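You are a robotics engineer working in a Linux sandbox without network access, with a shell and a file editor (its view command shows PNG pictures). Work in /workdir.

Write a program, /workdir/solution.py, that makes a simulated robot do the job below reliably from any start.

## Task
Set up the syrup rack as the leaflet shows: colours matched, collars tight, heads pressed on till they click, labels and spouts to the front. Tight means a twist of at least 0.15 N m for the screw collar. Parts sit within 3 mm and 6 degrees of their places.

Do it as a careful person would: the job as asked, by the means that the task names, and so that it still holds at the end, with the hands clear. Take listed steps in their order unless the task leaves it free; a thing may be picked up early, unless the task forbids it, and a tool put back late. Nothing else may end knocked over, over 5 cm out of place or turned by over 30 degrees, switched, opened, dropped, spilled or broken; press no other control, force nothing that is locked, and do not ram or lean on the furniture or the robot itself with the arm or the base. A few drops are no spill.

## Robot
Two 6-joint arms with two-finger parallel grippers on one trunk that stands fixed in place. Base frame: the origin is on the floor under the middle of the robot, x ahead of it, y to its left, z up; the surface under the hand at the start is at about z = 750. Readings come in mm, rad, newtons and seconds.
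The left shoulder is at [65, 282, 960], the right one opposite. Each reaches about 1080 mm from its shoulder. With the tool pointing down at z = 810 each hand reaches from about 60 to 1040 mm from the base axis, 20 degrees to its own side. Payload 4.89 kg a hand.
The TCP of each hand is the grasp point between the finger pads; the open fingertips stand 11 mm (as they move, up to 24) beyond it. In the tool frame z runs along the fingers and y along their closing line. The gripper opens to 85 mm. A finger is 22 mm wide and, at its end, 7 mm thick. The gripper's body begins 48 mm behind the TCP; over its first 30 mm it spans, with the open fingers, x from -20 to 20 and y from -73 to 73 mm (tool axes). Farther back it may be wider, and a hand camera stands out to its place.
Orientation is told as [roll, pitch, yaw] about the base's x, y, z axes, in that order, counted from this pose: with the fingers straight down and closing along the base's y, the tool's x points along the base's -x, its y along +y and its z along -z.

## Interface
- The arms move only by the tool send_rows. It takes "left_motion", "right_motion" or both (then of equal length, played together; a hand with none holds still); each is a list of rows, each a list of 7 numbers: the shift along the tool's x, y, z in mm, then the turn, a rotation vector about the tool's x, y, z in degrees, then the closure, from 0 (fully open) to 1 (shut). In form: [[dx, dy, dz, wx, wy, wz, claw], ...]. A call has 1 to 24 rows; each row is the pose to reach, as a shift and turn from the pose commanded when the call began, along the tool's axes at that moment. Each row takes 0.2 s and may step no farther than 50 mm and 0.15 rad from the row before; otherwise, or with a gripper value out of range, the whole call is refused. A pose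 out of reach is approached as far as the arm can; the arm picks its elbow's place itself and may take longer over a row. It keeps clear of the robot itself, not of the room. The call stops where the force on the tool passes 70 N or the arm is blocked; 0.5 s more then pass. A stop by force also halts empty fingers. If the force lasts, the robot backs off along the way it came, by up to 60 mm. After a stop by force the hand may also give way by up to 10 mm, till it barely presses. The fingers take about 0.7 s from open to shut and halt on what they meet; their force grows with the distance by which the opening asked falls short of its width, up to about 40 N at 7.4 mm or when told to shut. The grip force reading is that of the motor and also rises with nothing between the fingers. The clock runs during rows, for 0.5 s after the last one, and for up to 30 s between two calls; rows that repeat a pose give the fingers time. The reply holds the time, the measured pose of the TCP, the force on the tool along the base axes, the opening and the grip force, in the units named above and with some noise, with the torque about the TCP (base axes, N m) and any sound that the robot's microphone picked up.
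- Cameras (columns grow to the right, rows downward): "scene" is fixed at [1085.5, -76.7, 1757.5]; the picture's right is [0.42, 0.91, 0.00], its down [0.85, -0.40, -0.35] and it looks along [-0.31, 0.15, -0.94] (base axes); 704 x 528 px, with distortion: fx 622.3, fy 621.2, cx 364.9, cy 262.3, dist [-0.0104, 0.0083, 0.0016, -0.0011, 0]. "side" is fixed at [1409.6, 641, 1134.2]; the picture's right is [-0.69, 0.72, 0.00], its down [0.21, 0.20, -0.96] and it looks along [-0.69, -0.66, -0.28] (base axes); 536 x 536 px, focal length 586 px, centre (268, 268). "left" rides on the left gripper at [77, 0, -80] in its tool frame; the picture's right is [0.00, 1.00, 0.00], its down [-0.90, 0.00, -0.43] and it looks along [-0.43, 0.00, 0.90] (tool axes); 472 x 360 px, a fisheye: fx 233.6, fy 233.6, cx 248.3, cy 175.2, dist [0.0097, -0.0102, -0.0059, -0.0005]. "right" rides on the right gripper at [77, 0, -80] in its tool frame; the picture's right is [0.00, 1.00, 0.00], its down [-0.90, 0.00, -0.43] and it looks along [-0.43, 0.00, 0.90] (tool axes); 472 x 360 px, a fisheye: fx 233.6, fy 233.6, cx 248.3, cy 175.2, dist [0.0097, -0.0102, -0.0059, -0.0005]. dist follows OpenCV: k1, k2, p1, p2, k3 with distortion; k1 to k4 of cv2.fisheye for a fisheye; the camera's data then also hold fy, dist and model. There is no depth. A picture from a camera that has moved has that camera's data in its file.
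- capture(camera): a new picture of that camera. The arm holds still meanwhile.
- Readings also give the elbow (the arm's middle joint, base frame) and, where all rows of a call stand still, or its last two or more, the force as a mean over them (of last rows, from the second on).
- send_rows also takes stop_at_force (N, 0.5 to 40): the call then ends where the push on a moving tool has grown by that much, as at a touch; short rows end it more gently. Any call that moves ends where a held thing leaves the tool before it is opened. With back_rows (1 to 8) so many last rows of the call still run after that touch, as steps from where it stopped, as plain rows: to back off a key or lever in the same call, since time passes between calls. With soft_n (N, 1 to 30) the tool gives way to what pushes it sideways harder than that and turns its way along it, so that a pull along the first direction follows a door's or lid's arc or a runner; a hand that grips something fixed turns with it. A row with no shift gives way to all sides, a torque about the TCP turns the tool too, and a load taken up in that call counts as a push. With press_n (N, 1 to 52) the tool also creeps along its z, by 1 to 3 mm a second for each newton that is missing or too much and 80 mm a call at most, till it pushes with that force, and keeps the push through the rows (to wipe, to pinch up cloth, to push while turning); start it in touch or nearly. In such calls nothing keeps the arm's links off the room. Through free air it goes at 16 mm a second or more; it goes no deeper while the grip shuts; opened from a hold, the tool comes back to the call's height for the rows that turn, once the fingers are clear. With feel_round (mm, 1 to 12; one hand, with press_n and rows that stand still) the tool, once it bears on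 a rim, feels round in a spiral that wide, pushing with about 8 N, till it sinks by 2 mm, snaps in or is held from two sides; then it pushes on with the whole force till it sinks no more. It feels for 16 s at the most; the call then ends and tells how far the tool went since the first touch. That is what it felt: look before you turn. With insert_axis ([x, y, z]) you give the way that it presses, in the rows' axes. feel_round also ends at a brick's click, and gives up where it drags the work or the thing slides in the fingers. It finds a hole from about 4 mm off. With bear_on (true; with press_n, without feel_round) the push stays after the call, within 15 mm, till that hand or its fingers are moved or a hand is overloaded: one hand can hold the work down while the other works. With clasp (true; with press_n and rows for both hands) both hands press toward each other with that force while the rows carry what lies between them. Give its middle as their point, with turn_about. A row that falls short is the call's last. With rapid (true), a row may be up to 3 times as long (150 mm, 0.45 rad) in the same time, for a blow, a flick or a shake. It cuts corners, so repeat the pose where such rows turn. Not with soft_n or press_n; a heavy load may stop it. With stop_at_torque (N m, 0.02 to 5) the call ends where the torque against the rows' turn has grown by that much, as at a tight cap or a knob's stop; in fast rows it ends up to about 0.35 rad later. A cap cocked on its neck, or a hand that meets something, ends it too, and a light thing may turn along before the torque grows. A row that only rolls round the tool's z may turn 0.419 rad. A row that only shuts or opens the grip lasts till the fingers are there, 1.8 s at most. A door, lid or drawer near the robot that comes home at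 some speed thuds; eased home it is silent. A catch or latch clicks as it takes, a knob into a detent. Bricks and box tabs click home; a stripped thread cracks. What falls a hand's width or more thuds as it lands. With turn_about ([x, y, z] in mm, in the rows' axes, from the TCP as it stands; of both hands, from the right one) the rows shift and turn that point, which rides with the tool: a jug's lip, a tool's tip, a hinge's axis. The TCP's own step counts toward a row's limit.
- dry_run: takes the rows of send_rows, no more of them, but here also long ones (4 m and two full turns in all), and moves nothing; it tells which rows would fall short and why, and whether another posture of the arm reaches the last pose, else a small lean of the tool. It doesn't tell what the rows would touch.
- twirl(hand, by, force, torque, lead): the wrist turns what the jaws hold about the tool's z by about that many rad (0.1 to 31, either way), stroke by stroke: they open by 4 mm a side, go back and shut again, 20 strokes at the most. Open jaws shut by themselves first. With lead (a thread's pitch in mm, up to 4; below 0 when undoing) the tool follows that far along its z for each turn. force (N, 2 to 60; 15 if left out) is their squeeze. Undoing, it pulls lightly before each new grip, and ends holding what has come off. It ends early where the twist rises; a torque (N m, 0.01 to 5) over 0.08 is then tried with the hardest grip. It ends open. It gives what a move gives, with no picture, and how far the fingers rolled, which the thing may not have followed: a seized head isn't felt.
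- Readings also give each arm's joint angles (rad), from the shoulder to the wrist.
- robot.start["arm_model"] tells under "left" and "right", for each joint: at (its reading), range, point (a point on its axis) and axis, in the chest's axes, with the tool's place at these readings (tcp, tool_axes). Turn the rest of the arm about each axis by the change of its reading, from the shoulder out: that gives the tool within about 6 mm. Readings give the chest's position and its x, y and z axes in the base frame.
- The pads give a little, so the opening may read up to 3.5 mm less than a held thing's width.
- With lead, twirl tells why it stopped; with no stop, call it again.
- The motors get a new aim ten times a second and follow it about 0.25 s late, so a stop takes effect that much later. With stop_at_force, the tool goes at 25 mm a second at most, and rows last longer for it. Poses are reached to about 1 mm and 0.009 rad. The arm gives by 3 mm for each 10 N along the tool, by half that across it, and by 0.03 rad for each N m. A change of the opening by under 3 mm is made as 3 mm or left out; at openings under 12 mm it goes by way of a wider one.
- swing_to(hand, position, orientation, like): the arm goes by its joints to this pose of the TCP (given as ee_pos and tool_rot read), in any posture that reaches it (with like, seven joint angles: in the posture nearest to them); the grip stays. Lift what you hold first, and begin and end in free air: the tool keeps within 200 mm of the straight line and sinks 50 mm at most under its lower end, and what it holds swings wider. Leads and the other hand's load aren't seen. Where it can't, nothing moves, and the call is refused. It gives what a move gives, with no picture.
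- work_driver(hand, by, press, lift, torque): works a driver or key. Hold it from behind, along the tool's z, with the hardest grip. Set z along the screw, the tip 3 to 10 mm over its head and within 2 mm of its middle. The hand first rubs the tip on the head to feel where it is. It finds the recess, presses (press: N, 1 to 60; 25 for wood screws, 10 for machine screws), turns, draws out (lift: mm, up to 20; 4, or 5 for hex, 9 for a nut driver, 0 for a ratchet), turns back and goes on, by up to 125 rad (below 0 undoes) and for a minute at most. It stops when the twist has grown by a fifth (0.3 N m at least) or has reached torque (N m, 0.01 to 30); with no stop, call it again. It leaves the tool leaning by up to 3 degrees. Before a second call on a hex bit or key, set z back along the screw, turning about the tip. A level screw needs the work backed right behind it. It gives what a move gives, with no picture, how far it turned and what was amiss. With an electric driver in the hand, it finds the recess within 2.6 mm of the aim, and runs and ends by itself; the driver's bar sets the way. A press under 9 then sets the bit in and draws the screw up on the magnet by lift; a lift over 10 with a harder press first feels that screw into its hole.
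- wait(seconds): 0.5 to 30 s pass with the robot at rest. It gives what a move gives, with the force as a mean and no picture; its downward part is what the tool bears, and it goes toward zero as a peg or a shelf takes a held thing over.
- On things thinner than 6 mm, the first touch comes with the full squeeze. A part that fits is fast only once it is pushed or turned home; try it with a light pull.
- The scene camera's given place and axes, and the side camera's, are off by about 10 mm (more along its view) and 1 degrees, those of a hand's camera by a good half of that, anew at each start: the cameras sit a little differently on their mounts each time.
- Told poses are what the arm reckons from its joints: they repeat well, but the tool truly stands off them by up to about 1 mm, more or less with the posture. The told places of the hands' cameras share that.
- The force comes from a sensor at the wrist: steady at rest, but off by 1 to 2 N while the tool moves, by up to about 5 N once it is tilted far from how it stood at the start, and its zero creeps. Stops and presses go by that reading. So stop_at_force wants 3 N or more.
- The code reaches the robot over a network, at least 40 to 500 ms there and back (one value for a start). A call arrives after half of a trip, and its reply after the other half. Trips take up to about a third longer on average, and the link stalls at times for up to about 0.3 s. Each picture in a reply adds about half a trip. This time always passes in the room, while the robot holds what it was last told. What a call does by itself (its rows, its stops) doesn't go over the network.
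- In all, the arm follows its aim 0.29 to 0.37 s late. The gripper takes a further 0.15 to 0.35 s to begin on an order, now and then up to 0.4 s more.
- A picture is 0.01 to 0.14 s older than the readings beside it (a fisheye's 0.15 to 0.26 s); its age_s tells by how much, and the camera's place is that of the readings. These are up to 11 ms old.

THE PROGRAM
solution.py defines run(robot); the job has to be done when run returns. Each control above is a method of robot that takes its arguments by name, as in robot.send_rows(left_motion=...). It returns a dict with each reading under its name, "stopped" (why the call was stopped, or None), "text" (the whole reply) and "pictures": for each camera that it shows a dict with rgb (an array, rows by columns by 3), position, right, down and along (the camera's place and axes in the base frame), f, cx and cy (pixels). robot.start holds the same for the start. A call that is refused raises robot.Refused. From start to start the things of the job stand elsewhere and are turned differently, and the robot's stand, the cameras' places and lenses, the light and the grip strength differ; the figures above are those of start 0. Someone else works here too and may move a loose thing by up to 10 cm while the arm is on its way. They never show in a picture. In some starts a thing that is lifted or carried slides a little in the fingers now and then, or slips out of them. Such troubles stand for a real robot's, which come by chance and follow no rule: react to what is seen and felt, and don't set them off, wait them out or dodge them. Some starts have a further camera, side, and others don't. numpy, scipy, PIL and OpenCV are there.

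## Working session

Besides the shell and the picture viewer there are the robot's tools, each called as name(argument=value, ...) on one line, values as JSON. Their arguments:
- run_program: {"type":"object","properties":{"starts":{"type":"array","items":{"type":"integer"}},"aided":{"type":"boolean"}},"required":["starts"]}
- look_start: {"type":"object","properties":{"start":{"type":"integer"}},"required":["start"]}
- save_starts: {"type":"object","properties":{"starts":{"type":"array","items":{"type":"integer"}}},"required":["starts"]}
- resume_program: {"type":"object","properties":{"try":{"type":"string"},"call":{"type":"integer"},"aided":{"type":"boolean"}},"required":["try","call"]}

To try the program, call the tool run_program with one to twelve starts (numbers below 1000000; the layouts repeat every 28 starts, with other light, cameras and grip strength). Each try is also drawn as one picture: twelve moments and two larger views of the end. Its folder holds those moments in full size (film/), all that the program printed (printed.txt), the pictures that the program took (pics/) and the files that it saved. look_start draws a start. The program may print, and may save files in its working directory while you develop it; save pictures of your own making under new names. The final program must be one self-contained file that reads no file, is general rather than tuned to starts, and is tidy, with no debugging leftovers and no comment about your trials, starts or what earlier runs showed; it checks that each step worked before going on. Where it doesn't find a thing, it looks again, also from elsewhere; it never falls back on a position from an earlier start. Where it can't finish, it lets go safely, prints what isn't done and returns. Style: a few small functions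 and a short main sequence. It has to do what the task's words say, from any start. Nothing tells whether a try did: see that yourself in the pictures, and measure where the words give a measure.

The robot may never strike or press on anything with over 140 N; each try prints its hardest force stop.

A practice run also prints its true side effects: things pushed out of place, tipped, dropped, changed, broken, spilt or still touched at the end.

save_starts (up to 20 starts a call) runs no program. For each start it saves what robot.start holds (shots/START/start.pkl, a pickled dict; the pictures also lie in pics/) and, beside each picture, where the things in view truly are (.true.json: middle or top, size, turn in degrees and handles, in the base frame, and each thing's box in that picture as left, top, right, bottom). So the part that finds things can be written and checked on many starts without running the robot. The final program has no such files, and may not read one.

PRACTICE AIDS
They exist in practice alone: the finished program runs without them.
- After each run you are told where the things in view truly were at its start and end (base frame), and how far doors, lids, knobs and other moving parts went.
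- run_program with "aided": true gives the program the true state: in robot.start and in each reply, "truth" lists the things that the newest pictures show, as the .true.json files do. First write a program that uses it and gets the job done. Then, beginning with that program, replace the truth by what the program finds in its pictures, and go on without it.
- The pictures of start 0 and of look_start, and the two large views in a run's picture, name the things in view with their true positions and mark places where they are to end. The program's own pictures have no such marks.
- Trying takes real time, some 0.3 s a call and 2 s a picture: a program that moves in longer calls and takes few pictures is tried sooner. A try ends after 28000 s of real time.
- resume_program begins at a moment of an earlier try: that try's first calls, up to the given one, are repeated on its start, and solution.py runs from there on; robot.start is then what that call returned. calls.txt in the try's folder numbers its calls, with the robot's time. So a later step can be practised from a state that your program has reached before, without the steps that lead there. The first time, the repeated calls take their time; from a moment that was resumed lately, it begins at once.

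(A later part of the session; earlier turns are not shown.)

run_program(starts=[12,13,15,16,19,20,21,22,23,25,27], aided=true)

```text
start 12: the program ran to its end; ended at 117 s after 77 calls; force stops 0; side effects: none; picture: runs/012_start12/film.png
truly, at the start (base frame, mm): syrup rack middle [716.0, 62.0, 768.0], turned 174.0 degrees; vanilla flask middle [592.0, -323.0, 775.0], turned -125.0 degrees; cream pump middle [645.0, 310.0, 840.0], turned 90.0 degrees; caramel flask middle [711.0, -148.0, 825.0], turned -142.0 degrees; orange pump middle [645.0, 382.0, 840.0], turned 90.0 degrees; mint flask middle [746.0, -333.0, 775.0], turned 95.0 degrees; green pump middle [645.0, 238.0, 840.0], turned 90.0 degrees; screw collar middle [815.0, 238.0, 766.0], turned 90.0 degrees; cream pump head middle [718.0, 370.0, 768.0], turned -108.0 degrees; screw collar middle [815.0, 310.0, 766.0], turned 90.0 degrees; orange pump head middle [744.0, 238.0, 768.0], turned 90.0 degrees; screw collar middle [815.0, 382.0, 766.0], turned 90.0 degrees; green pump head middle [744.0, 310.0, 768.0], turned 90.0 degrees; narrow draining board middle [720.0, -190.0, 753.0], turned 90.0 degrees; coffee cup middle [415.0, 338.0, 784.0], turned 175.0 degrees; saucer middle [455.0, 516.0, 761.0], turned -117.0 degrees
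truly, at the end (base frame, mm): syrup rack middle [716.0, 62.0, 768.0], turned 174.0 degrees; vanilla flask middle [592.0, -323.0, 775.0], turned -125.0 degrees; cream pump middle [645.0, 310.0, 840.0], turned 90.0 degrees; caramel flask middle [711.0, -148.0, 825.0], turned -142.0 degrees; orange pump middle [645.0, 382.0, 840.0], turned 90.0 degrees; mint flask middle [746.0, -333.0, 775.0], turned 95.0 degrees; green pump middle [645.0, 238.0, 840.0], turned 90.0 degrees; screw collar middle [815.0, 238.0, 766.0], turned 90.0 degrees; cream pump head middle [718.0, 370.0, 768.0], turned -108.0 degrees; screw collar middle [815.0, 310.0, 766.0], turned 90.0 degrees; orange pump head middle [744.0, 238.0, 768.0], turned 90.0 degrees; screw collar middle [815.0, 382.0, 766.0], turned 90.0 degrees; green pump head middle [744.0, 310.0, 768.0], turned 90.0 degrees; coffee cup middle [415.0, 338.0, 784.0], turned 175.0 degrees; saucer middle [455.0, 516.0, 761.0], turned -117.0 degrees; wooden tray middle [429.0, -369.0, 757.0], turned 92.0 degrees

start 13: the program ran to its end; ended at 123 s after 77 calls; force stops 0; side effects: none; picture: runs/012_start13/film.png
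truly, at the start (base frame, mm): syrup rack middle [746.0, 8.0, 768.0], turned 163.0 degrees; vanilla flask middle [854.0, -238.0, 825.0], turned 76.0 degrees; cream pump middle [645.0, 260.0, 840.0], turned 90.0 degrees; caramel flask middle [622.0, -276.0, 825.0], turned -131.0 degrees; orange pump middle [645.0, 332.0, 840.0], turned 90.0 degrees; mint flask middle [741.0, -278.0, 825.0], turned 29.0 degrees; green pump middle [645.0, 188.0, 840.0], turned 90.0 degrees; screw collar middle [815.0, 188.0, 766.0], turned 90.0 degrees; cream pump head middle [744.0, 332.0, 768.0], turned 90.0 degrees; screw collar middle [815.0, 260.0, 766.0], turned 90.0 degrees; orange pump head middle [744.0, 188.0, 768.0], turned 90.0 degrees; screw collar middle [831.0, 342.0, 766.0], turned 133.0 degrees; green pump head middle [751.0, 271.0, 768.0], turned 138.0 degrees; leaflet middle [462.0, -22.0, 883.0], turned 94.0 degrees; wide draining board middle [730.0, 260.0, 814.0], turned 90.0 degrees; coffee cup middle [394.0, 286.0, 784.0], turned -175.0 degrees
truly, at the end (base frame, mm): syrup rack middle [746.0, 8.0, 768.0], turned 163.0 degrees; vanilla flask middle [854.0, -238.0, 825.0], turned 76.0 degrees; cream pump middle [645.0, 260.0, 840.0], turned 90.0 degrees; caramel flask middle [622.0, -276.0, 825.0], turned -131.0 degrees; orange pump middle [645.0, 332.0, 840.0], turned 90.0 degrees; mint flask middle [741.0, -278.0, 825.0], turned 29.0 degrees; green pump middle [645.0, 188.0, 840.0], turned 90.0 degrees; screw collar middle [815.0, 188.0, 766.0], turned 90.0 degrees; cream pump head middle [744.0, 332.0, 768.0], turned 90.0 degrees; screw collar middle [815.0, 260.0, 766.0], turned 90.0 degrees; orange pump head middle [744.0, 188.0, 768.0], turned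 90.0 degrees; screw collar middle [831.0, 342.0, 766.0], turned 133.0 degrees; green pump head middle [751.0, 271.0, 768.0], turned 138.0 degrees; saucer middle [423.0, 453.0, 761.0], turned -103.0 degrees; wooden tray middle [435.0, -426.0, 757.0], turned 90.0 degrees; coffee cup middle [394.0, 286.0, 784.0], turned -175.0 degrees

start 15: the program ran to its end; ended at 97 s after 77 calls; force stops 0; side effects: none; picture: runs/012_start15/film.png
truly, at the start (base frame, mm): syrup rack middle [700.0, -23.0, 768.0], turned -7.0 degrees; vanilla flask middle [688.0, -104.0, 797.0], turned -97.0 degrees; cream pump middle [645.0, 260.0, 840.0], turned 90.0 degrees; caramel flask middle [623.0, -274.0, 825.0], turned 69.0 degrees; orange pump middle [645.0, 332.0, 840.0], turned 90.0 degrees; mint flask middle [718.0, -273.0, 825.0], turned -156.0 degrees; green pump middle [645.0, 188.0, 840.0], turned 90.0 degrees; screw collar middle [815.0, 188.0, 766.0], turned 90.0 degrees; cream pump head middle [744.0, 332.0, 768.0], turned 90.0 degrees; screw collar middle [815.0, 260.0, 766.0], turned 90.0 degrees; orange pump head middle [744.0, 188.0, 768.0], turned 90.0 degrees; screw collar middle [815.0, 332.0, 766.0], turned 90.0 degrees; green pump head middle [744.0, 260.0, 768.0], turned 90.0 degrees; leaflet middle [440.0, 0.0, 883.0], turned 90.0 degrees; coffee cup middle [419.0, 292.0, 784.0], turned 177.0 degrees; saucer middle [425.0, 459.0, 761.0], turned -76.0 degrees
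truly, at the end (base frame, mm): syrup rack middle [700.0, -23.0, 768.0], turned -7.0 degrees; vanilla flask middle [688.0, -104.0, 797.0], turned -97.0 degrees; cream pump middle [645.0, 260.0, 840.0], turned 90.0 degrees; caramel flask middle [623.0, -274.0, 825.0], turned 69.0 degrees; orange pump middle [645.0, 332.0, 840.0], turned 90.0 degrees; mint flask middle [718.0, -273.0, 825.0], turned -156.0 degrees; green pump middle [645.0, 188.0, 840.0], turned 90.0 degrees; screw collar middle [815.0, 188.0, 766.0], turned 90.0 degrees; cream pump head middle [744.0, 332.0, 768.0], turned 90.0 degrees; screw collar middle [815.0, 260.0, 766.0], turned 90.0 degrees; orange pump head middle [744.0, 188.0, 768.0], turned 90.0 degrees; screw collar middle [815.0, 332.0, 766.0], turned 90.0 degrees; green pump head middle [744.0, 260.0, 768.0], turned 90.0 degrees; saucer middle [425.0, 459.0, 761.0], turned -76.0 degrees; wooden tray middle [418.0, -409.0, 757.0], turned 83.0 degrees; coffee cup middle [419.0, 292.0, 784.0], turned 177.0 degrees

start 16: the program ran to its end; ended at 100 s after 77 calls; force stops 0; side effects: none; picture: runs/012_start16/film.png
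truly, at the start (base frame, mm): syrup rack middle [734.0, -29.0, 768.0], turned -141.0 degrees; vanilla flask middle [850.0, -297.0, 825.0], turned 103.0 degrees; cream pump middle [645.0, 260.0, 840.0], turned 90.0 degrees; caramel flask middle [611.0, -297.0, 825.0], turned -151.0 degrees; orange pump middle [645.0, 332.0, 840.0], turned 90.0 degrees; mint flask middle [716.0, -264.0, 825.0], turned 115.0 degrees; green pump middle [645.0, 188.0, 840.0], turned 90.0 degrees; screw collar middle [815.0, 188.0, 766.0], turned 90.0 degrees; cream pump head middle [724.0, 339.0, 768.0], turned 46.0 degrees; screw collar middle [815.0, 260.0, 766.0], turned 90.0 degrees; orange pump head middle [744.0, 188.0, 768.0], turned 90.0 degrees; screw collar middle [805.0, 344.0, 766.0], turned 10.0 degrees; green pump head middle [744.0, 260.0, 768.0], turned 90.0 degrees; coffee cup middle [416.0, 290.0, 784.0], turned -180.0 degrees; leaflet middle [454.0, -29.0, 883.0], turned 91.0 degrees; wide draining board middle [730.0, 260.0, 814.0], turned 90.0 degrees
truly, at the end (base frame, mm): syrup rack middle [734.0, -29.0, 768.0], turned -141.0 degrees; vanilla flask middle [850.0, -297.0, 825.0], turned 103.0 degrees; cream pump middle [645.0, 260.0, 840.0], turned 90.0 degrees; caramel flask middle [611.0, -297.0, 825.0], turned -151.0 degrees; orange pump middle [645.0, 332.0, 840.0], turned 90.0 degrees; mint flask middle [716.0, -264.0, 825.0], turned 115.0 degrees; green pump middle [645.0, 188.0, 840.0], turned 90.0 degrees; screw collar middle [815.0, 188.0, 766.0], turned 90.0 degrees; cream pump head middle [724.0, 339.0, 768.0], turned 46.0 degrees; screw collar middle [815.0, 260.0, 766.0], turned 90.0 degrees; orange pump head middle [744.0, 188.0, 768.0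], turned 90.0 degrees; screw collar middle [805.0, 344.0, 766.0], turned 10.0 degrees; green pump head middle [744.0, 260.0, 768.0], turned 90.0 degrees; saucer middle [466.0, 474.0, 761.0], turned -102.0 degrees; wooden tray middle [380.0, -422.0, 757.0], turned 94.0 degrees; coffee cup middle [416.0, 290.0, 784.0], turned -180.0 degrees

start 19: the program ran to its end; ended at 100 s after 77 calls; force stops 0; side effects: none; picture: runs/012_start19/film.png
truly, at the start (base frame, mm): syrup rack middle [721.0, -2.0, 768.0], turned -47.0 degrees; vanilla flask middle [808.0, -230.0, 825.0], turned 87.0 degrees; cream pump middle [645.0, 260.0, 840.0], turned 90.0 degrees; caramel flask middle [665.0, -304.0, 825.0], turned 48.0 degrees; orange pump middle [645.0, 332.0, 840.0], turned 90.0 degrees; mint flask middle [788.0, -156.0, 785.0], turned 128.0 degrees; green pump middle [645.0, 188.0, 840.0], turned 90.0 degrees; screw collar middle [815.0, 188.0, 766.0], turned 90.0 degrees; cream pump head middle [744.0, 332.0, 768.0], turned 90.0 degrees; screw collar middle [815.0, 260.0, 766.0], turned 90.0 degrees; orange pump head middle [744.0, 188.0, 768.0], turned 90.0 degrees; screw collar middle [815.0, 332.0, 766.0], turned 90.0 degrees; green pump head middle [744.0, 260.0, 768.0], turned 90.0 degrees; coffee cup middle [452.0, 283.0, 784.0], turned -176.0 degrees; leaflet middle [447.0, -19.0, 883.0], turned 89.0 degrees; wide draining board middle [730.0, 260.0, 814.0], turned 90.0 degrees
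truly, at the end (base frame, mm): syrup rack middle [721.0, -2.0, 768.0], turned -47.0 degrees; vanilla flask middle [808.0, -230.0, 825.0], turned 87.0 degrees; cream pump middle [645.0, 260.0, 840.0], turned 90.0 degrees; caramel flask middle [665.0, -304.0, 825.0], turned 48.0 degrees; orange pump middle [645.0, 332.0, 840.0], turned 90.0 degrees; mint flask middle [788.0, -156.0, 785.0], turned 128.0 degrees; green pump middle [645.0, 188.0, 840.0], turned 90.0 degrees; screw collar middle [815.0, 188.0, 766.0], turned 90.0 degrees; cream pump head middle [744.0, 332.0, 768.0], turned 90.0 degrees; screw collar middle [815.0, 260.0, 766.0], turned 90.0 degrees; orange pump head middle [744.0, 188.0, 768.0], turned 90.0 degrees; screw collar middle [815.0, 332.0, 766.0], turned 90.0 degrees; green pump head middle [744.0, 260.0, 768.0], turned 90.0 degrees; saucer middle [421.0, 460.0, 761.0], turned -101.0 degrees; wooden tray middle [381.0, -410.0, 757.0], turned 88.0 degrees; coffee cup middle [452.0, 283.0, 784.0], turned -176.0 degrees

start 20: the program ran to its end; ended at 128 s after 77 calls; force stops 0; side effects: none; picture: runs/012_start20/film.png
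truly, at the start (base frame, mm): syrup rack middle [723.0, -64.0, 768.0], turned 129.0 degrees; vanilla flask middle [707.0, -260.0, 825.0], turned 13.0 degrees; cream pump middle [645.0, 210.0, 840.0], turned 90.0 degrees; caramel flask middle [607.0, -272.0, 825.0], turned 95.0 degrees; orange pump middle [645.0, 282.0, 840.0], turned 90.0 degrees; mint flask middle [697.0, -336.0, 825.0], turned -115.0 degrees; green pump middle [645.0, 138.0, 840.0], turned 90.0 degrees; screw collar middle [815.0, 138.0, 766.0], turned 90.0 degrees; cream pump head middle [744.0, 282.0, 768.0], turned 90.0 degrees; screw collar middle [815.0, 210.0, 766.0], turned 90.0 degrees; orange pump head middle [747.0, 150.0, 768.0], turned -137.0 degrees; screw collar middle [815.0, 282.0, 766.0], turned 90.0 degrees; green pump head middle [744.0, 210.0, 768.0], turned 90.0 degrees; narrow draining board middle [702.0, -312.0, 753.0], turned 95.0 degrees; wide draining board middle [730.0, 210.0, 814.0], turned 90.0 degrees; coffee cup middle [416.0, 238.0, 784.0], turned 175.0 degrees
truly, at the end (base frame, mm): syrup rack middle [723.0, -64.0, 768.0], turned 129.0 degrees; vanilla flask middle [707.0, -260.0, 825.0], turned 13.0 degrees; cream pump middle [645.0, 210.0, 840.0], turned 90.0 degrees; caramel flask middle [607.0, -272.0, 825.0], turned 95.0 degrees; orange pump middle [645.0, 282.0, 840.0], turned 90.0 degrees; mint flask middle [697.0, -336.0, 825.0], turned -115.0 degrees; green pump middle [645.0, 138.0, 840.0], turned 90.0 degrees; screw collar middle [815.0, 138.0, 766.0], turned 90.0 degrees; cream pump head middle [744.0, 282.0, 768.0], turned 90.0 degrees; screw collar middle [815.0, 210.0, 766.0], turned 90.0 degrees; orange pump head middle [747.0, 150.0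, 768.0], turned -137.0 degrees; screw collar middle [815.0, 282.0, 766.0], turned 90.0 degrees; green pump head middle [744.0, 210.0, 768.0], turned 90.0 degrees; saucer middle [415.0, 404.0, 761.0], turned -80.0 degrees; wooden tray middle [383.0, -461.0, 757.0], turned 94.0 degrees; coffee cup middle [416.0, 238.0, 784.0], turned 175.0 degrees

start 21: the program ran to its end; ended at 116 s after 77 calls; force stops 0; side effects: none; picture: runs/012_start21/film.png
truly, at the start (base frame, mm): syrup rack middle [727.0, -102.0, 768.0], turned 73.0 degrees; vanilla flask middle [899.0, -345.0, 825.0], turned -172.0 degrees; cream pump middle [695.0, 160.0, 840.0], turned 90.0 degrees; caramel flask middle [718.0, -310.0, 825.0], turned 132.0 degrees; orange pump middle [695.0, 232.0, 840.0], turned 90.0 degrees; mint flask middle [801.0, -478.0, 775.0], turned -5.0 degrees; green pump middle [695.0, 88.0, 840.0], turned 90.0 degrees; screw collar middle [865.0, 88.0, 766.0], turned 90.0 degrees; cream pump head middle [804.0, 217.0, 768.0], turned 36.0 degrees; screw collar middle [865.0, 160.0, 766.0], turned 90.0 degrees; orange pump head middle [794.0, 88.0, 768.0], turned 90.0 degrees; screw collar middle [865.0, 232.0, 766.0], turned 90.0 degrees; green pump head middle [794.0, 160.0, 768.0], turned 90.0 degrees; coffee cup middle [452.0, 192.0, 784.0], turned -177.0 degrees; leaflet middle [515.0, -119.0, 883.0], turned 89.0 degrees; saucer middle [554.0, 370.0, 761.0], turned -93.0 degrees
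truly, at the end (base frame, mm): syrup rack middle [727.0, -102.0, 768.0], turned 73.0 degrees; vanilla flask middle [899.0, -345.0, 825.0], turned -172.0 degrees; cream pump middle [695.0, 160.0, 840.0], turned 90.0 degrees; caramel flask middle [718.0, -310.0, 825.0], turned 132.0 degrees; orange pump middle [695.0, 232.0, 840.0], turned 90.0 degrees; mint flask middle [801.0, -478.0, 775.0], turned -5.0 degrees; green pump middle [695.0, 88.0, 840.0], turned 90.0 degrees; screw collar middle [865.0, 88.0, 766.0], turned 90.0 degrees; cream pump head middle [804.0, 217.0, 768.0], turned 36.0 degrees; screw collar middle [865.0, 160.0, 766.0], turned 90.0 degrees; orange pump head middle [794.0, 88.0, 768.0], turned 90.0 degrees; screw collar middle [865.0, 232.0, 766.0], turned 90.0 degrees; green pump head middle [794.0, 160.0, 768.0], turned 90.0 degrees; wooden tray middle [476.0, -525.0, 757.0], turned 93.0 degrees; saucer middle [554.0, 370.0, 761.0], turned -93.0 degrees; coffee cup middle [452.0, 192.0, 784.0], turned -177.0 degrees

start 22: the program ran to its end; ended at 119 s after 77 calls; force stops 0; side effects: none; picture: runs/012_start22/film.png
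truly, at the start (base frame, mm): syrup rack middle [783.0, 89.0, 768.0], turned 107.0 degrees; vanilla flask middle [922.0, -157.0, 825.0], turned -92.0 degrees; cream pump middle [745.0, 360.0, 840.0], turned 90.0 degrees; caramel flask middle [678.0, -278.0, 775.0], turned 91.0 degrees; orange pump middle [745.0, 432.0, 840.0], turned 90.0 degrees; mint flask middle [771.0, -41.0, 808.0], turned -25.0 degrees; green pump middle [745.0, 288.0, 840.0], turned 90.0 degrees; screw collar middle [915.0, 288.0, 766.0], turned 90.0 degrees; cream pump head middle [856.0, 455.0, 768.0], turned 127.0 degrees; screw collar middle [915.0, 360.0, 766.0], turned 90.0 degrees; orange pump head middle [844.0, 288.0, 768.0], turned 90.0 degrees; screw collar middle [915.0, 432.0, 766.0], turned 90.0 degrees; green pump head middle [844.0, 360.0, 768.0], turned 90.0 degrees; coffee cup middle [531.0, 389.0, 784.0], turned 177.0 degrees; saucer middle [544.0, 541.0, 761.0], turned -88.0 degrees; leaflet middle [540.0, 100.0, 883.0], turned 90.0 degrees
truly, at the end (base frame, mm): syrup rack middle [783.0, 89.0, 768.0], turned 107.0 degrees; vanilla flask middle [922.0, -157.0, 825.0], turned -92.0 degrees; cream pump middle [745.0, 360.0, 840.0], turned 90.0 degrees; caramel flask middle [678.0, -278.0, 775.0], turned 91.0 degrees; orange pump middle [745.0, 432.0, 840.0], turned 90.0 degrees; mint flask middle [771.0, -41.0, 808.0], turned -25.0 degrees; green pump middle [745.0, 288.0, 840.0], turned 90.0 degrees; screw collar middle [915.0, 288.0, 766.0], turned 90.0 degrees; cream pump head middle [856.0, 455.0, 768.0], turned 127.0 degrees; screw collar middle [915.0, 360.0, 766.0], turned 90.0 degrees; orange pump head middle [844.0, 288.0, 768.0], turned 90.0 degrees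; screw collar middle [915.0, 432.0, 766.0], turned 90.0 degrees; green pump head middle [844.0, 360.0, 768.0], turned 90.0 degrees; coffee cup middle [531.0, 389.0, 784.0], turned 177.0 degrees; cloth napkin middle [385.0, 429.0, 752.0], its own corners [[336.0, 490.0, 751.0], [330.0, 476.0, 753.0], [335.0, 478.0, 753.0], [336.0, 483.0, 755.0]], 28% lying open; saucer middle [544.0, 541.0, 761.0], turned -88.0 degrees

start 23: the program ran to its end; ended at 104 s after 77 calls; force stops 0; side effects: none; picture: runs/012_start23/film.png
truly, at the start (base frame, mm): syrup rack middle [785.0, -12.0, 768.0], turned -161.0 degrees; vanilla flask middle [959.0, -439.0, 775.0], turned -84.0 degrees; cream pump middle [745.0, 210.0, 840.0], turned 90.0 degrees; caramel flask middle [729.0, -143.0, 787.0], turned 104.0 degrees; orange pump middle [745.0, 282.0, 840.0], turned 90.0 degrees; mint flask middle [879.0, -341.0, 825.0], turned -165.0 degrees; green pump middle [745.0, 138.0, 840.0], turned 90.0 degrees; screw collar middle [915.0, 138.0, 766.0], turned 90.0 degrees; cream pump head middle [844.0, 282.0, 768.0], turned 90.0 degrees; screw collar middle [915.0, 210.0, 766.0], turned 90.0 degrees; orange pump head middle [844.0, 138.0, 768.0], turned 90.0 degrees; screw collar middle [915.0, 282.0, 766.0], turned 90.0 degrees; green pump head middle [844.0, 210.0, 768.0], turned 90.0 degrees; coffee cup middle [506.0, 240.0, 784.0], turned -180.0 degrees; leaflet middle [540.0, -50.0, 883.0], turned 90.0 degrees; saucer middle [530.0, 423.0, 761.0], turned -83.0 degrees
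truly, at the end (base frame, mm): syrup rack middle [785.0, -12.0, 768.0], turned -161.0 degrees; vanilla flask middle [959.0, -439.0, 775.0], turned -84.0 degrees; cream pump middle [745.0, 210.0, 840.0], turned 90.0 degrees; caramel flask middle [729.0, -143.0, 787.0], turned 104.0 degrees; orange pump middle [745.0, 282.0, 840.0], turned 90.0 degrees; mint flask middle [879.0, -341.0, 825.0], turned -165.0 degrees; green pump middle [745.0, 138.0, 840.0], turned 90.0 degrees; screw collar middle [915.0, 138.0, 766.0], turned 90.0 degrees; cream pump head middle [844.0, 282.0, 768.0], turned 90.0 degrees; screw collar middle [915.0, 210.0, 766.0], turned 90.0 degrees; orange pump head middle [844.0, 138.0, 768.0], turned 90.0 degrees; screw collar middle [915.0, 282.0, 766.0], turned 90.0 degrees; green pump head middle [844.0, 210.0, 768.0], turned 90.0 degrees; saucer middle [530.0, 423.0, 761.0], turned -83.0 degrees; wooden tray middle [528.0, -475.0, 757.0], turned 89.0 degrees; coffee cup middle [506.0, 240.0, 784.0], turned -180.0 degrees

start 25: the program ran to its end; ended at 102 s after 77 calls; force stops 0; side effects: none; picture: runs/012_start25/film.png
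truly, at the start (base frame, mm): syrup rack middle [725.0, -63.0, 768.0], turned -86.0 degrees; vanilla flask middle [847.0, -309.0, 825.0], turned 170.0 degrees; cream pump middle [645.0, 210.0, 840.0], turned 90.0 degrees; caramel flask middle [620.0, -149.0, 775.0], turned -161.0 degrees; orange pump middle [645.0, 282.0, 840.0], turned 90.0 degrees; mint flask middle [769.0, -344.0, 825.0], turned 175.0 degrees; green pump middle [645.0, 138.0, 840.0], turned 90.0 degrees; screw collar middle [815.0, 138.0, 766.0], turned 90.0 degrees; cream pump head middle [744.0, 282.0, 768.0], turned 90.0 degrees; screw collar middle [815.0, 210.0, 766.0], turned 90.0 degrees; orange pump head middle [744.0, 138.0, 768.0], turned 90.0 degrees; screw collar middle [834.0, 290.0, 766.0], turned 129.0 degrees; green pump head middle [744.0, 210.0, 768.0], turned 90.0 degrees; leaflet middle [481.0, -85.0, 883.0], turned 88.0 degrees; coffee cup middle [426.0, 241.0, 784.0], turned -179.0 degrees; wide draining board middle [730.0, 210.0, 814.0], turned 90.0 degrees
truly, at the end (base frame, mm): syrup rack middle [725.0, -63.0, 768.0], turned -86.0 degrees; vanilla flask middle [847.0, -309.0, 825.0], turned 170.0 degrees; cream pump middle [645.0, 210.0, 840.0], turned 90.0 degrees; caramel flask middle [620.0, -149.0, 775.0], turned -161.0 degrees; orange pump middle [645.0, 282.0, 840.0], turned 90.0 degrees; mint flask middle [769.0, -344.0, 825.0], turned 175.0 degrees; green pump middle [645.0, 138.0, 840.0], turned 90.0 degrees; screw collar middle [815.0, 138.0, 766.0], turned 90.0 degrees; cream pump head middle [744.0, 282.0, 768.0], turned 90.0 degrees; screw collar middle [815.0, 210.0, 766.0], turned 90.0 degrees; orange pump head middle [744.0, 138.0, 768.0],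 turned 90.0 degrees; screw collar middle [834.0, 290.0, 766.0], turned 129.0 degrees; green pump head middle [744.0, 210.0, 768.0], turned 90.0 degrees; saucer middle [506.0, 440.0, 761.0], turned -96.0 degrees; wooden tray middle [400.0, -470.0, 757.0], turned 90.0 degrees; coffee cup middle [426.0, 241.0, 784.0], turned -179.0 degrees

start 27: the program ran to its end; ended at 126 s after 77 calls; force stops 0; side effects: none; picture: runs/012_start27/film.png
truly, at the start (base frame, mm): syrup rack middle [694.0, 0.0, 768.0], turned -58.0 degrees; vanilla flask middle [788.0, -241.0, 825.0], turned 62.0 degrees; cream pump middle [645.0, 260.0, 840.0], turned 90.0 degrees; caramel flask middle [528.0, -320.0, 785.0], turned -54.0 degrees; orange pump middle [645.0, 332.0, 840.0], turned 90.0 degrees; mint flask middle [672.0, -191.0, 825.0], turned -76.0 degrees; green pump middle [645.0, 188.0, 840.0], turned 90.0 degrees; screw collar middle [827.0, 200.0, 766.0], turned 77.0 degrees; cream pump head middle [744.0, 332.0, 768.0], turned 90.0 degrees; screw collar middle [815.0, 260.0, 766.0], turned 90.0 degrees; orange pump head middle [744.0, 188.0, 768.0], turned 90.0 degrees; screw collar middle [831.0, 323.0, 766.0], turned -67.0 degrees; green pump head middle [744.0, 260.0, 768.0], turned 90.0 degrees; coffee cup middle [475.0, 280.0, 784.0], turned 180.0 degrees; narrow draining board middle [724.0, -201.0, 753.0], turned 95.0 degrees; leaflet middle [440.0, 0.0, 883.0], turned 90.0 degrees
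truly, at the end (base frame, mm): syrup rack middle [694.0, 0.0, 768.0], turned -58.0 degrees; vanilla flask middle [788.0, -241.0, 825.0], turned 62.0 degrees; cream pump middle [645.0, 260.0, 840.0], turned 90.0 degrees; caramel flask middle [528.0, -320.0, 785.0], turned -54.0 degrees; orange pump middle [645.0, 332.0, 840.0], turned 90.0 degrees; mint flask middle [672.0, -191.0, 825.0], turned -76.0 degrees; green pump middle [645.0, 188.0, 840.0], turned 90.0 degrees; screw collar middle [827.0, 200.0, 766.0], turned 77.0 degrees; cream pump head middle [744.0, 332.0, 768.0], turned 90.0 degrees; screw collar middle [815.0, 260.0, 766.0], turned 90.0 degrees; orange pump head middle [744.0, 188.0, 768.0], turned 90.0 degrees; screw collar middle [831.0, 323.0, 766.0], turned -67.0 degrees; green pump head middle [744.0, 260.0, 768.0], turned 90.0 degrees; saucer middle [412.0, 454.0, 761.0], turned -100.0 degrees; wooden tray middle [396.0, -398.0, 757.0], turned 97.0 degrees; coffee cup middle [475.0, 280.0, 784.0], turned 180.0 degrees
```

```bash
cd /workdir && ls -R src dev | head -50 && cat src/10_geometry.py src/20_camera.py
```

```text
dev:
base.py
data.py
kin.py
mont.py
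survey_tail.py
t2.py
t3.py
t_cal.py
truth.py

src:
10_geometry.py
20_camera.py
import itertools

import cv2
import numpy as np
from scipy.optimize import least_squares
from scipy.spatial.transform import Rotation

# ---------------------------------------------------------------- poses (4 x 4, mm)

X, Y, Z = np.eye(3)
inv = np.linalg.inv


def shift(x=0.0, y=0.0, z=0.0):
    pose = np.eye(4)
    pose[:3, 3] = x, y, z
    return pose


def turn(axis, degrees):
    return nudge(np.r_[0, 0, 0, np.radians(degrees) * axis])


def nudge(six):
    """The pose made of a shift and a rotation vector."""
    pose = shift(*six[:3])
    pose[:3, :3] = cv2.Rodrigues(np.array(six[3:], float))[0]
    return pose


def six_of(pose):
    return np.r_[pose[:3, 3], Rotation.from_matrix(pose[:3, :3]).as_rotvec()]


def apply(pose, points):
    return points @ np.swapaxes(pose[..., :3, :3], -1, -2) + pose[..., None, :3, 3]


def length(vectors):
    return np.linalg.norm(vectors, axis=-1)


def unit(vectors):
    return vectors / np.maximum(length(vectors), 1e-9)[..., None]


def dot(a, b):
    return (a * b).sum(-1)


def tilt_of(pose):
    return np.degrees(np.arccos(np.clip(pose[2, 2], -1, 1)))


def heading_of(pose):
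    return np.degrees(np.arctan2(pose[1, 0], pose[0, 0]))


def grid(*axes):
    return np.stack(np.meshgrid(*axes, indexing="ij"), -1).reshape(-1, len(axes)).astype(float)


DOWN = turn(Y, 180)

# ---------------------------------------------------------------- pictures


class View:
    """One picture with its camera model."""

    def __init__(self, camera, picture, error=None):
        self.camera, self.rgb = camera, np.ascontiguousarray(picture["rgb"])
        self.told = shift(*picture["position"])
        self.told[:3, :3] = np.array([picture["right"], picture["down"], picture["along"]]).T
        self.focal = np.array([picture["f"], picture.get("fy", picture["f"])])
        self.middle = np.array([picture["cx"], picture["cy"]])
        self.fisheye = picture.get("model") == "fisheye"
        self.dist = np.array(picture.get("dist", np.zeros(5)), float)
        self.correct(np.zeros(6) if error is None else error)

    def correct(self, error):
        self.pose = self.told @ nudge(error)
        self.eye = self.pose[:3, 3]

    def project(self, points):
        local = (points - self.eye) @ self.pose[:3, :3]
        if self.fisheye:
            off = np.maximum(length(local[..., :2]), 1e-9)
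            angle = np.minimum(np.arctan2(off, local[..., 2]), 1.4)
            bent = angle * np.polyval([*self.dist[3::-1], 1], angle ** 2)
            return local[..., :2] * (bent / off)[..., None] * self.focal + self.middle
        k1, k2, p1, p2, k3 = self.dist
        x, y = np.moveaxis(local[..., :2] / np.maximum(local[..., 2:], 1), -1, 0)
        r2 = x * x + y * y
        gain = np.polyval([k3, k2, k1, 1], r2)
        bent = np.stack([x * gain + 2 * p1 * x * y + p2 * (r2 + 2 * x * x),
                         y * gain + p1 * (r2 + 2 * y * y) + 2 * p2 * x * y], -1)
        return bent * self.focal + self.middle

    def inside(self, pixels, border=3):
        """Which pixels lie in the picture, and in a fisheye's image circle."""
        size = np.array(self.rgb.shape[1::-1])
        within = ((pixels > border) & (pixels < size - 1 - border)).all(-1)
        return within & (length((pixels - self.middle) / self.focal) < 1.0)

    def sample(self, image, pixels):
        flat = np.asarray(pixels, np.float32).reshape(-1, 2)
        padded = np.resize(flat, (len(flat) // 512 + 1, 512, 2))
        values = cv2.remap(image, padded, None, cv2.INTER_LINEAR, borderMode=cv2.BORDER_REPLICATE)
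        return values.reshape(-1, *image.shape[2:])[:len(flat)].reshape(*pixels.shape[:-1], *image.shape[2:])
```

```bash
cd /workdir && cat dev/data.py dev/kin.py dev/t_cal.py dev/mont.py dev/truth.py
```

```text
import pickle,glob,cv2,numpy as np,re
def load(path):
    L=pickle.load(open(path,'rb'))
    for e in L:
        if 'pic' in e: e['pic']['rgb']=cv2.imdecode(e['pic'].pop('png'),1)
    return L
def surveys():
    out={}
    for f in sorted(glob.glob('/workdir/runs/*/log.pkl')): out[int(re.search(r'start(\d+)',f).group(1))]=f
    return dict(sorted(out.items()))
import numpy as np
def unit(v): return v/np.linalg.norm(v,axis=-1,keepdims=True)
BASE=np.array([60.,-420,960]); UP,FORE,OFF,WRIST,TOOL=425.,392.,134.,100.,242.
def ik(side,p,R):
    m=np.array([1,-1 if side=='left' else 1,1.])
    p=p*m; a=R[...,:,2]*m; x=R[...,:,0]*m
    W=p-TOOL*a-BASE
    h=np.arctan2(W[...,1],W[...,0])-np.arcsin(OFF/np.hypot(W[...,0],W[...,1]))
    z=np.zeros_like(h); u=np.stack([np.cos(h),np.sin(h),z],-1); n=np.stack([-np.sin(h),np.cos(h),z],-1)
    l=unit(np.cross(a,n)); V=W-WRIST*l-OFF*n
    r=(V*u).sum(-1); d=np.hypot(r,V[...,2])
    e=np.arccos((d*d-UP**2-FORE**2)/(2*UP*FORE))
    s=np.arctan2(r,V[...,2])-np.arctan2(FORE*np.sin(e),UP+FORE*np.cos(e))
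    w1=s+e-np.arctan2(-l[...,2],(l*u).sum(-1))
    w2=np.arccos((a*n).sum(-1))
    w3=np.arctan2((np.cross(-l,x)*a).sum(-1),(-l*x).sum(-1))
    return np.stack([h,s,e,w1,w2,w3],-1)
import sys,time; sys.path.insert(0,'/workdir/dev')
exec(open('/workdir/src/10_geometry.py').read()); exec(open('/workdir/src/20_camera.py').read())
from data import *; from mont import *
np.set_printoptions(precision=2,suppress=True,linewidth=200)
CELL=1.5
xs,ys=np.arange(380,1000,CELL),np.arange(-750,750,CELL)
def grain(view,h):
    P=grid(xs,ys,[h]).reshape(len(xs),len(ys),3)
    px=view.project(P); ok=view.inside(px)
    if view.fisheye: ok&=(px[...,1]<215)&(length(P-view.eye)<620)
    g=np.log(view.sample(view.rgb[...,1].astype(np.float32),px)+10)
    g=cv2.GaussianBlur(g,(0,0),1.2)-cv2.GaussianBlur(g,(0,0),5)
    g=g/np.sqrt(cv2.GaussianBlur(g*g,(0,0),5)+1e-4)
    return g,cv2.erode(ok.astype(np.uint8),np.ones((33,33)))>0
def matches(views,h,reach):
    maps=[grain(v,h) for v in views]; out=[]; r=14
    for i,j in itertools.combinations(range(len(views)),2):
        (a,oka),(b,okb)=maps[i],maps[j]
        for u,v in grid(range(40,len(xs)-40,20),range(40,len(ys)-40,20)).astype(int):
            if not(oka[u,v] and okb[u,v]): continue
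            s=cv2.matchTemplate(b[u-r-reach:u+r+reach+1,v-r-reach:v+r+reach+1],a[u-r:u+r+1,v-r:v+r+1],cv2.TM_CCOEFF_NORMED)
            m,n=np.unravel_index(s.argmax(),s.shape)
            if s[m,n]<.7 or min(m,n)==0 or max(m,n)==2*reach: continue
            w=s[m-1:m+2,n-1:n+2]; gr=np.array([w[2,1]-w[0,1],w[1,2]-w[1,0]])/2
            xy=(w[2,2]+w[0,0]-w[0,2]-w[2,0])/4
            H=-np.array([[w[2,1]+w[0,1]-2*w[1,1],xy],[xy,w[1,2]+w[1,0]-2*w[1,1]]])
            if np.linalg.eigvalsh(H)[0]<.015: continue
            d=np.array([m,n])-reach+np.linalg.solve(H,gr)
            p=np.array([xs[u],ys[v],h]); q=p+np.r_[d*CELL,0]
            out.append((i,j,apply(inv(views[i].pose),p[None])[0],apply(inv(views[j].pose),q[None])[0],np.linalg.cholesky(H/.1).T))
    return [np.array(c) for c in zip(*out)]
def calibrate(views,per_view=True):
    cams=['left','right','scene']; k=np.array([cams.index(v.camera) for v in views]); n=len(views)
    told=np.array([v.told for v in views]); x=np.zeros(19+3*n)
    sig=np.r_[np.tile([6,6,6,.012,.012,.012],2),[15,15,15,.03,.03,.03],3,np.full(3*n,.3)]
    for reach in (18,3):
        i,j,a,b,W=matches(views,750+x[18],reach)
        def res(x):
            P=told@np.array([nudge(e) for e in x[:18].reshape(3,6)])[k]; P[:,:3,3]+=x[19:].reshape(-1,3)*per_view
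            def ground(i,a):
                d=(P[i,:3,:3]@a[...,None])[...,0]; e=P[i,:3,3]
                return (e+d*((750+x[18]-e[:,2])/d[:,2])[:,None])[:,:2]
            return (W@(ground(i,a)-ground(j,b))[...,None]).ravel()
        for scale in ((4,1.5,.5) if reach>5 else (.4,)):
            for it in range(4):
                r=res(x); J=np.array([(res(x+d)-r)/1e-3 for d in np.diag(sig*1e-3)]).T
                w=np.repeat(1/(1+(r.reshape(-1,2)**2).sum(1)/scale**2)**2,2)/(2*scale)**2
                A=J.T@(J*w[:,None])+np.eye(len(x))
                x=x-sig*np.linalg.solve(A,J.T@(w*r)+x/sig)
        for v,c in zip(views,k): v.correct(x[6*c:6*c+6])
        e=length(res(x).reshape(-1,2)); print('  n',len(e),'inl',(e<.6).sum(),'med',np.median(e).round(2),[int((e<.6)[(i==m)|(j==m)].sum()) for m in range(n)])
    sd=np.sqrt(np.diag(inv(A)))*sig
    return x,sd
if __name__=='__main__':
  for s,f in surveys().items():
    if len(sys.argv)>1 and str(s) not in sys.argv[1:]: continue
    L=load(f)
    for pv in (True,False):
        V=[View(e['cam'],e['pic']) for e in L if e['tag'] in('survey','scene')]
        t=time.time(); x,sd=calibrate(V,pv); u=np.tile([1,1,1,57.3,57.3,57.3],3)
        print(s,x[:18]*u,x[18],time.time()-t)
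        if pv: print('   sd',sd[:18]*u,sd[18]); print(x[19:].reshape(-1,3).T)
import sys,cv2,numpy as np,pickle,os
def mont(ims,cols,scale=1,labels=None):
    h=max(i.shape[0] for i in ims);w=max(i.shape[1] for i in ims)
    rows=(len(ims)+cols-1)//cols
    M=np.zeros((rows*h,cols*w,3),np.uint8)
    for k,i in enumerate(ims):
        i=i.copy()
        if labels: cv2.putText(i,str(labels[k]),(5,20),0,0.7,(0,255,255),2)
        M[k//cols*h:k//cols*h+i.shape[0],k%cols*w:k%cols*w+i.shape[1]]=i
    if scale!=1: M=cv2.resize(M,None,fx=scale,fy=scale,interpolation=cv2.INTER_CUBIC if scale>1 else cv2.INTER_AREA)
    return M
import json,glob
def truth(i):
    out={}
    for c in ['scene','side','left','right']:
        try: T=json.load(open(f'/workdir/shots/{i}/pics/000_{c}.true.json'))['things']
        except FileNotFoundError: continue
        for t in T: out.setdefault((t['name'],tuple(t['centre'])),t)
    return list(out.values())
```

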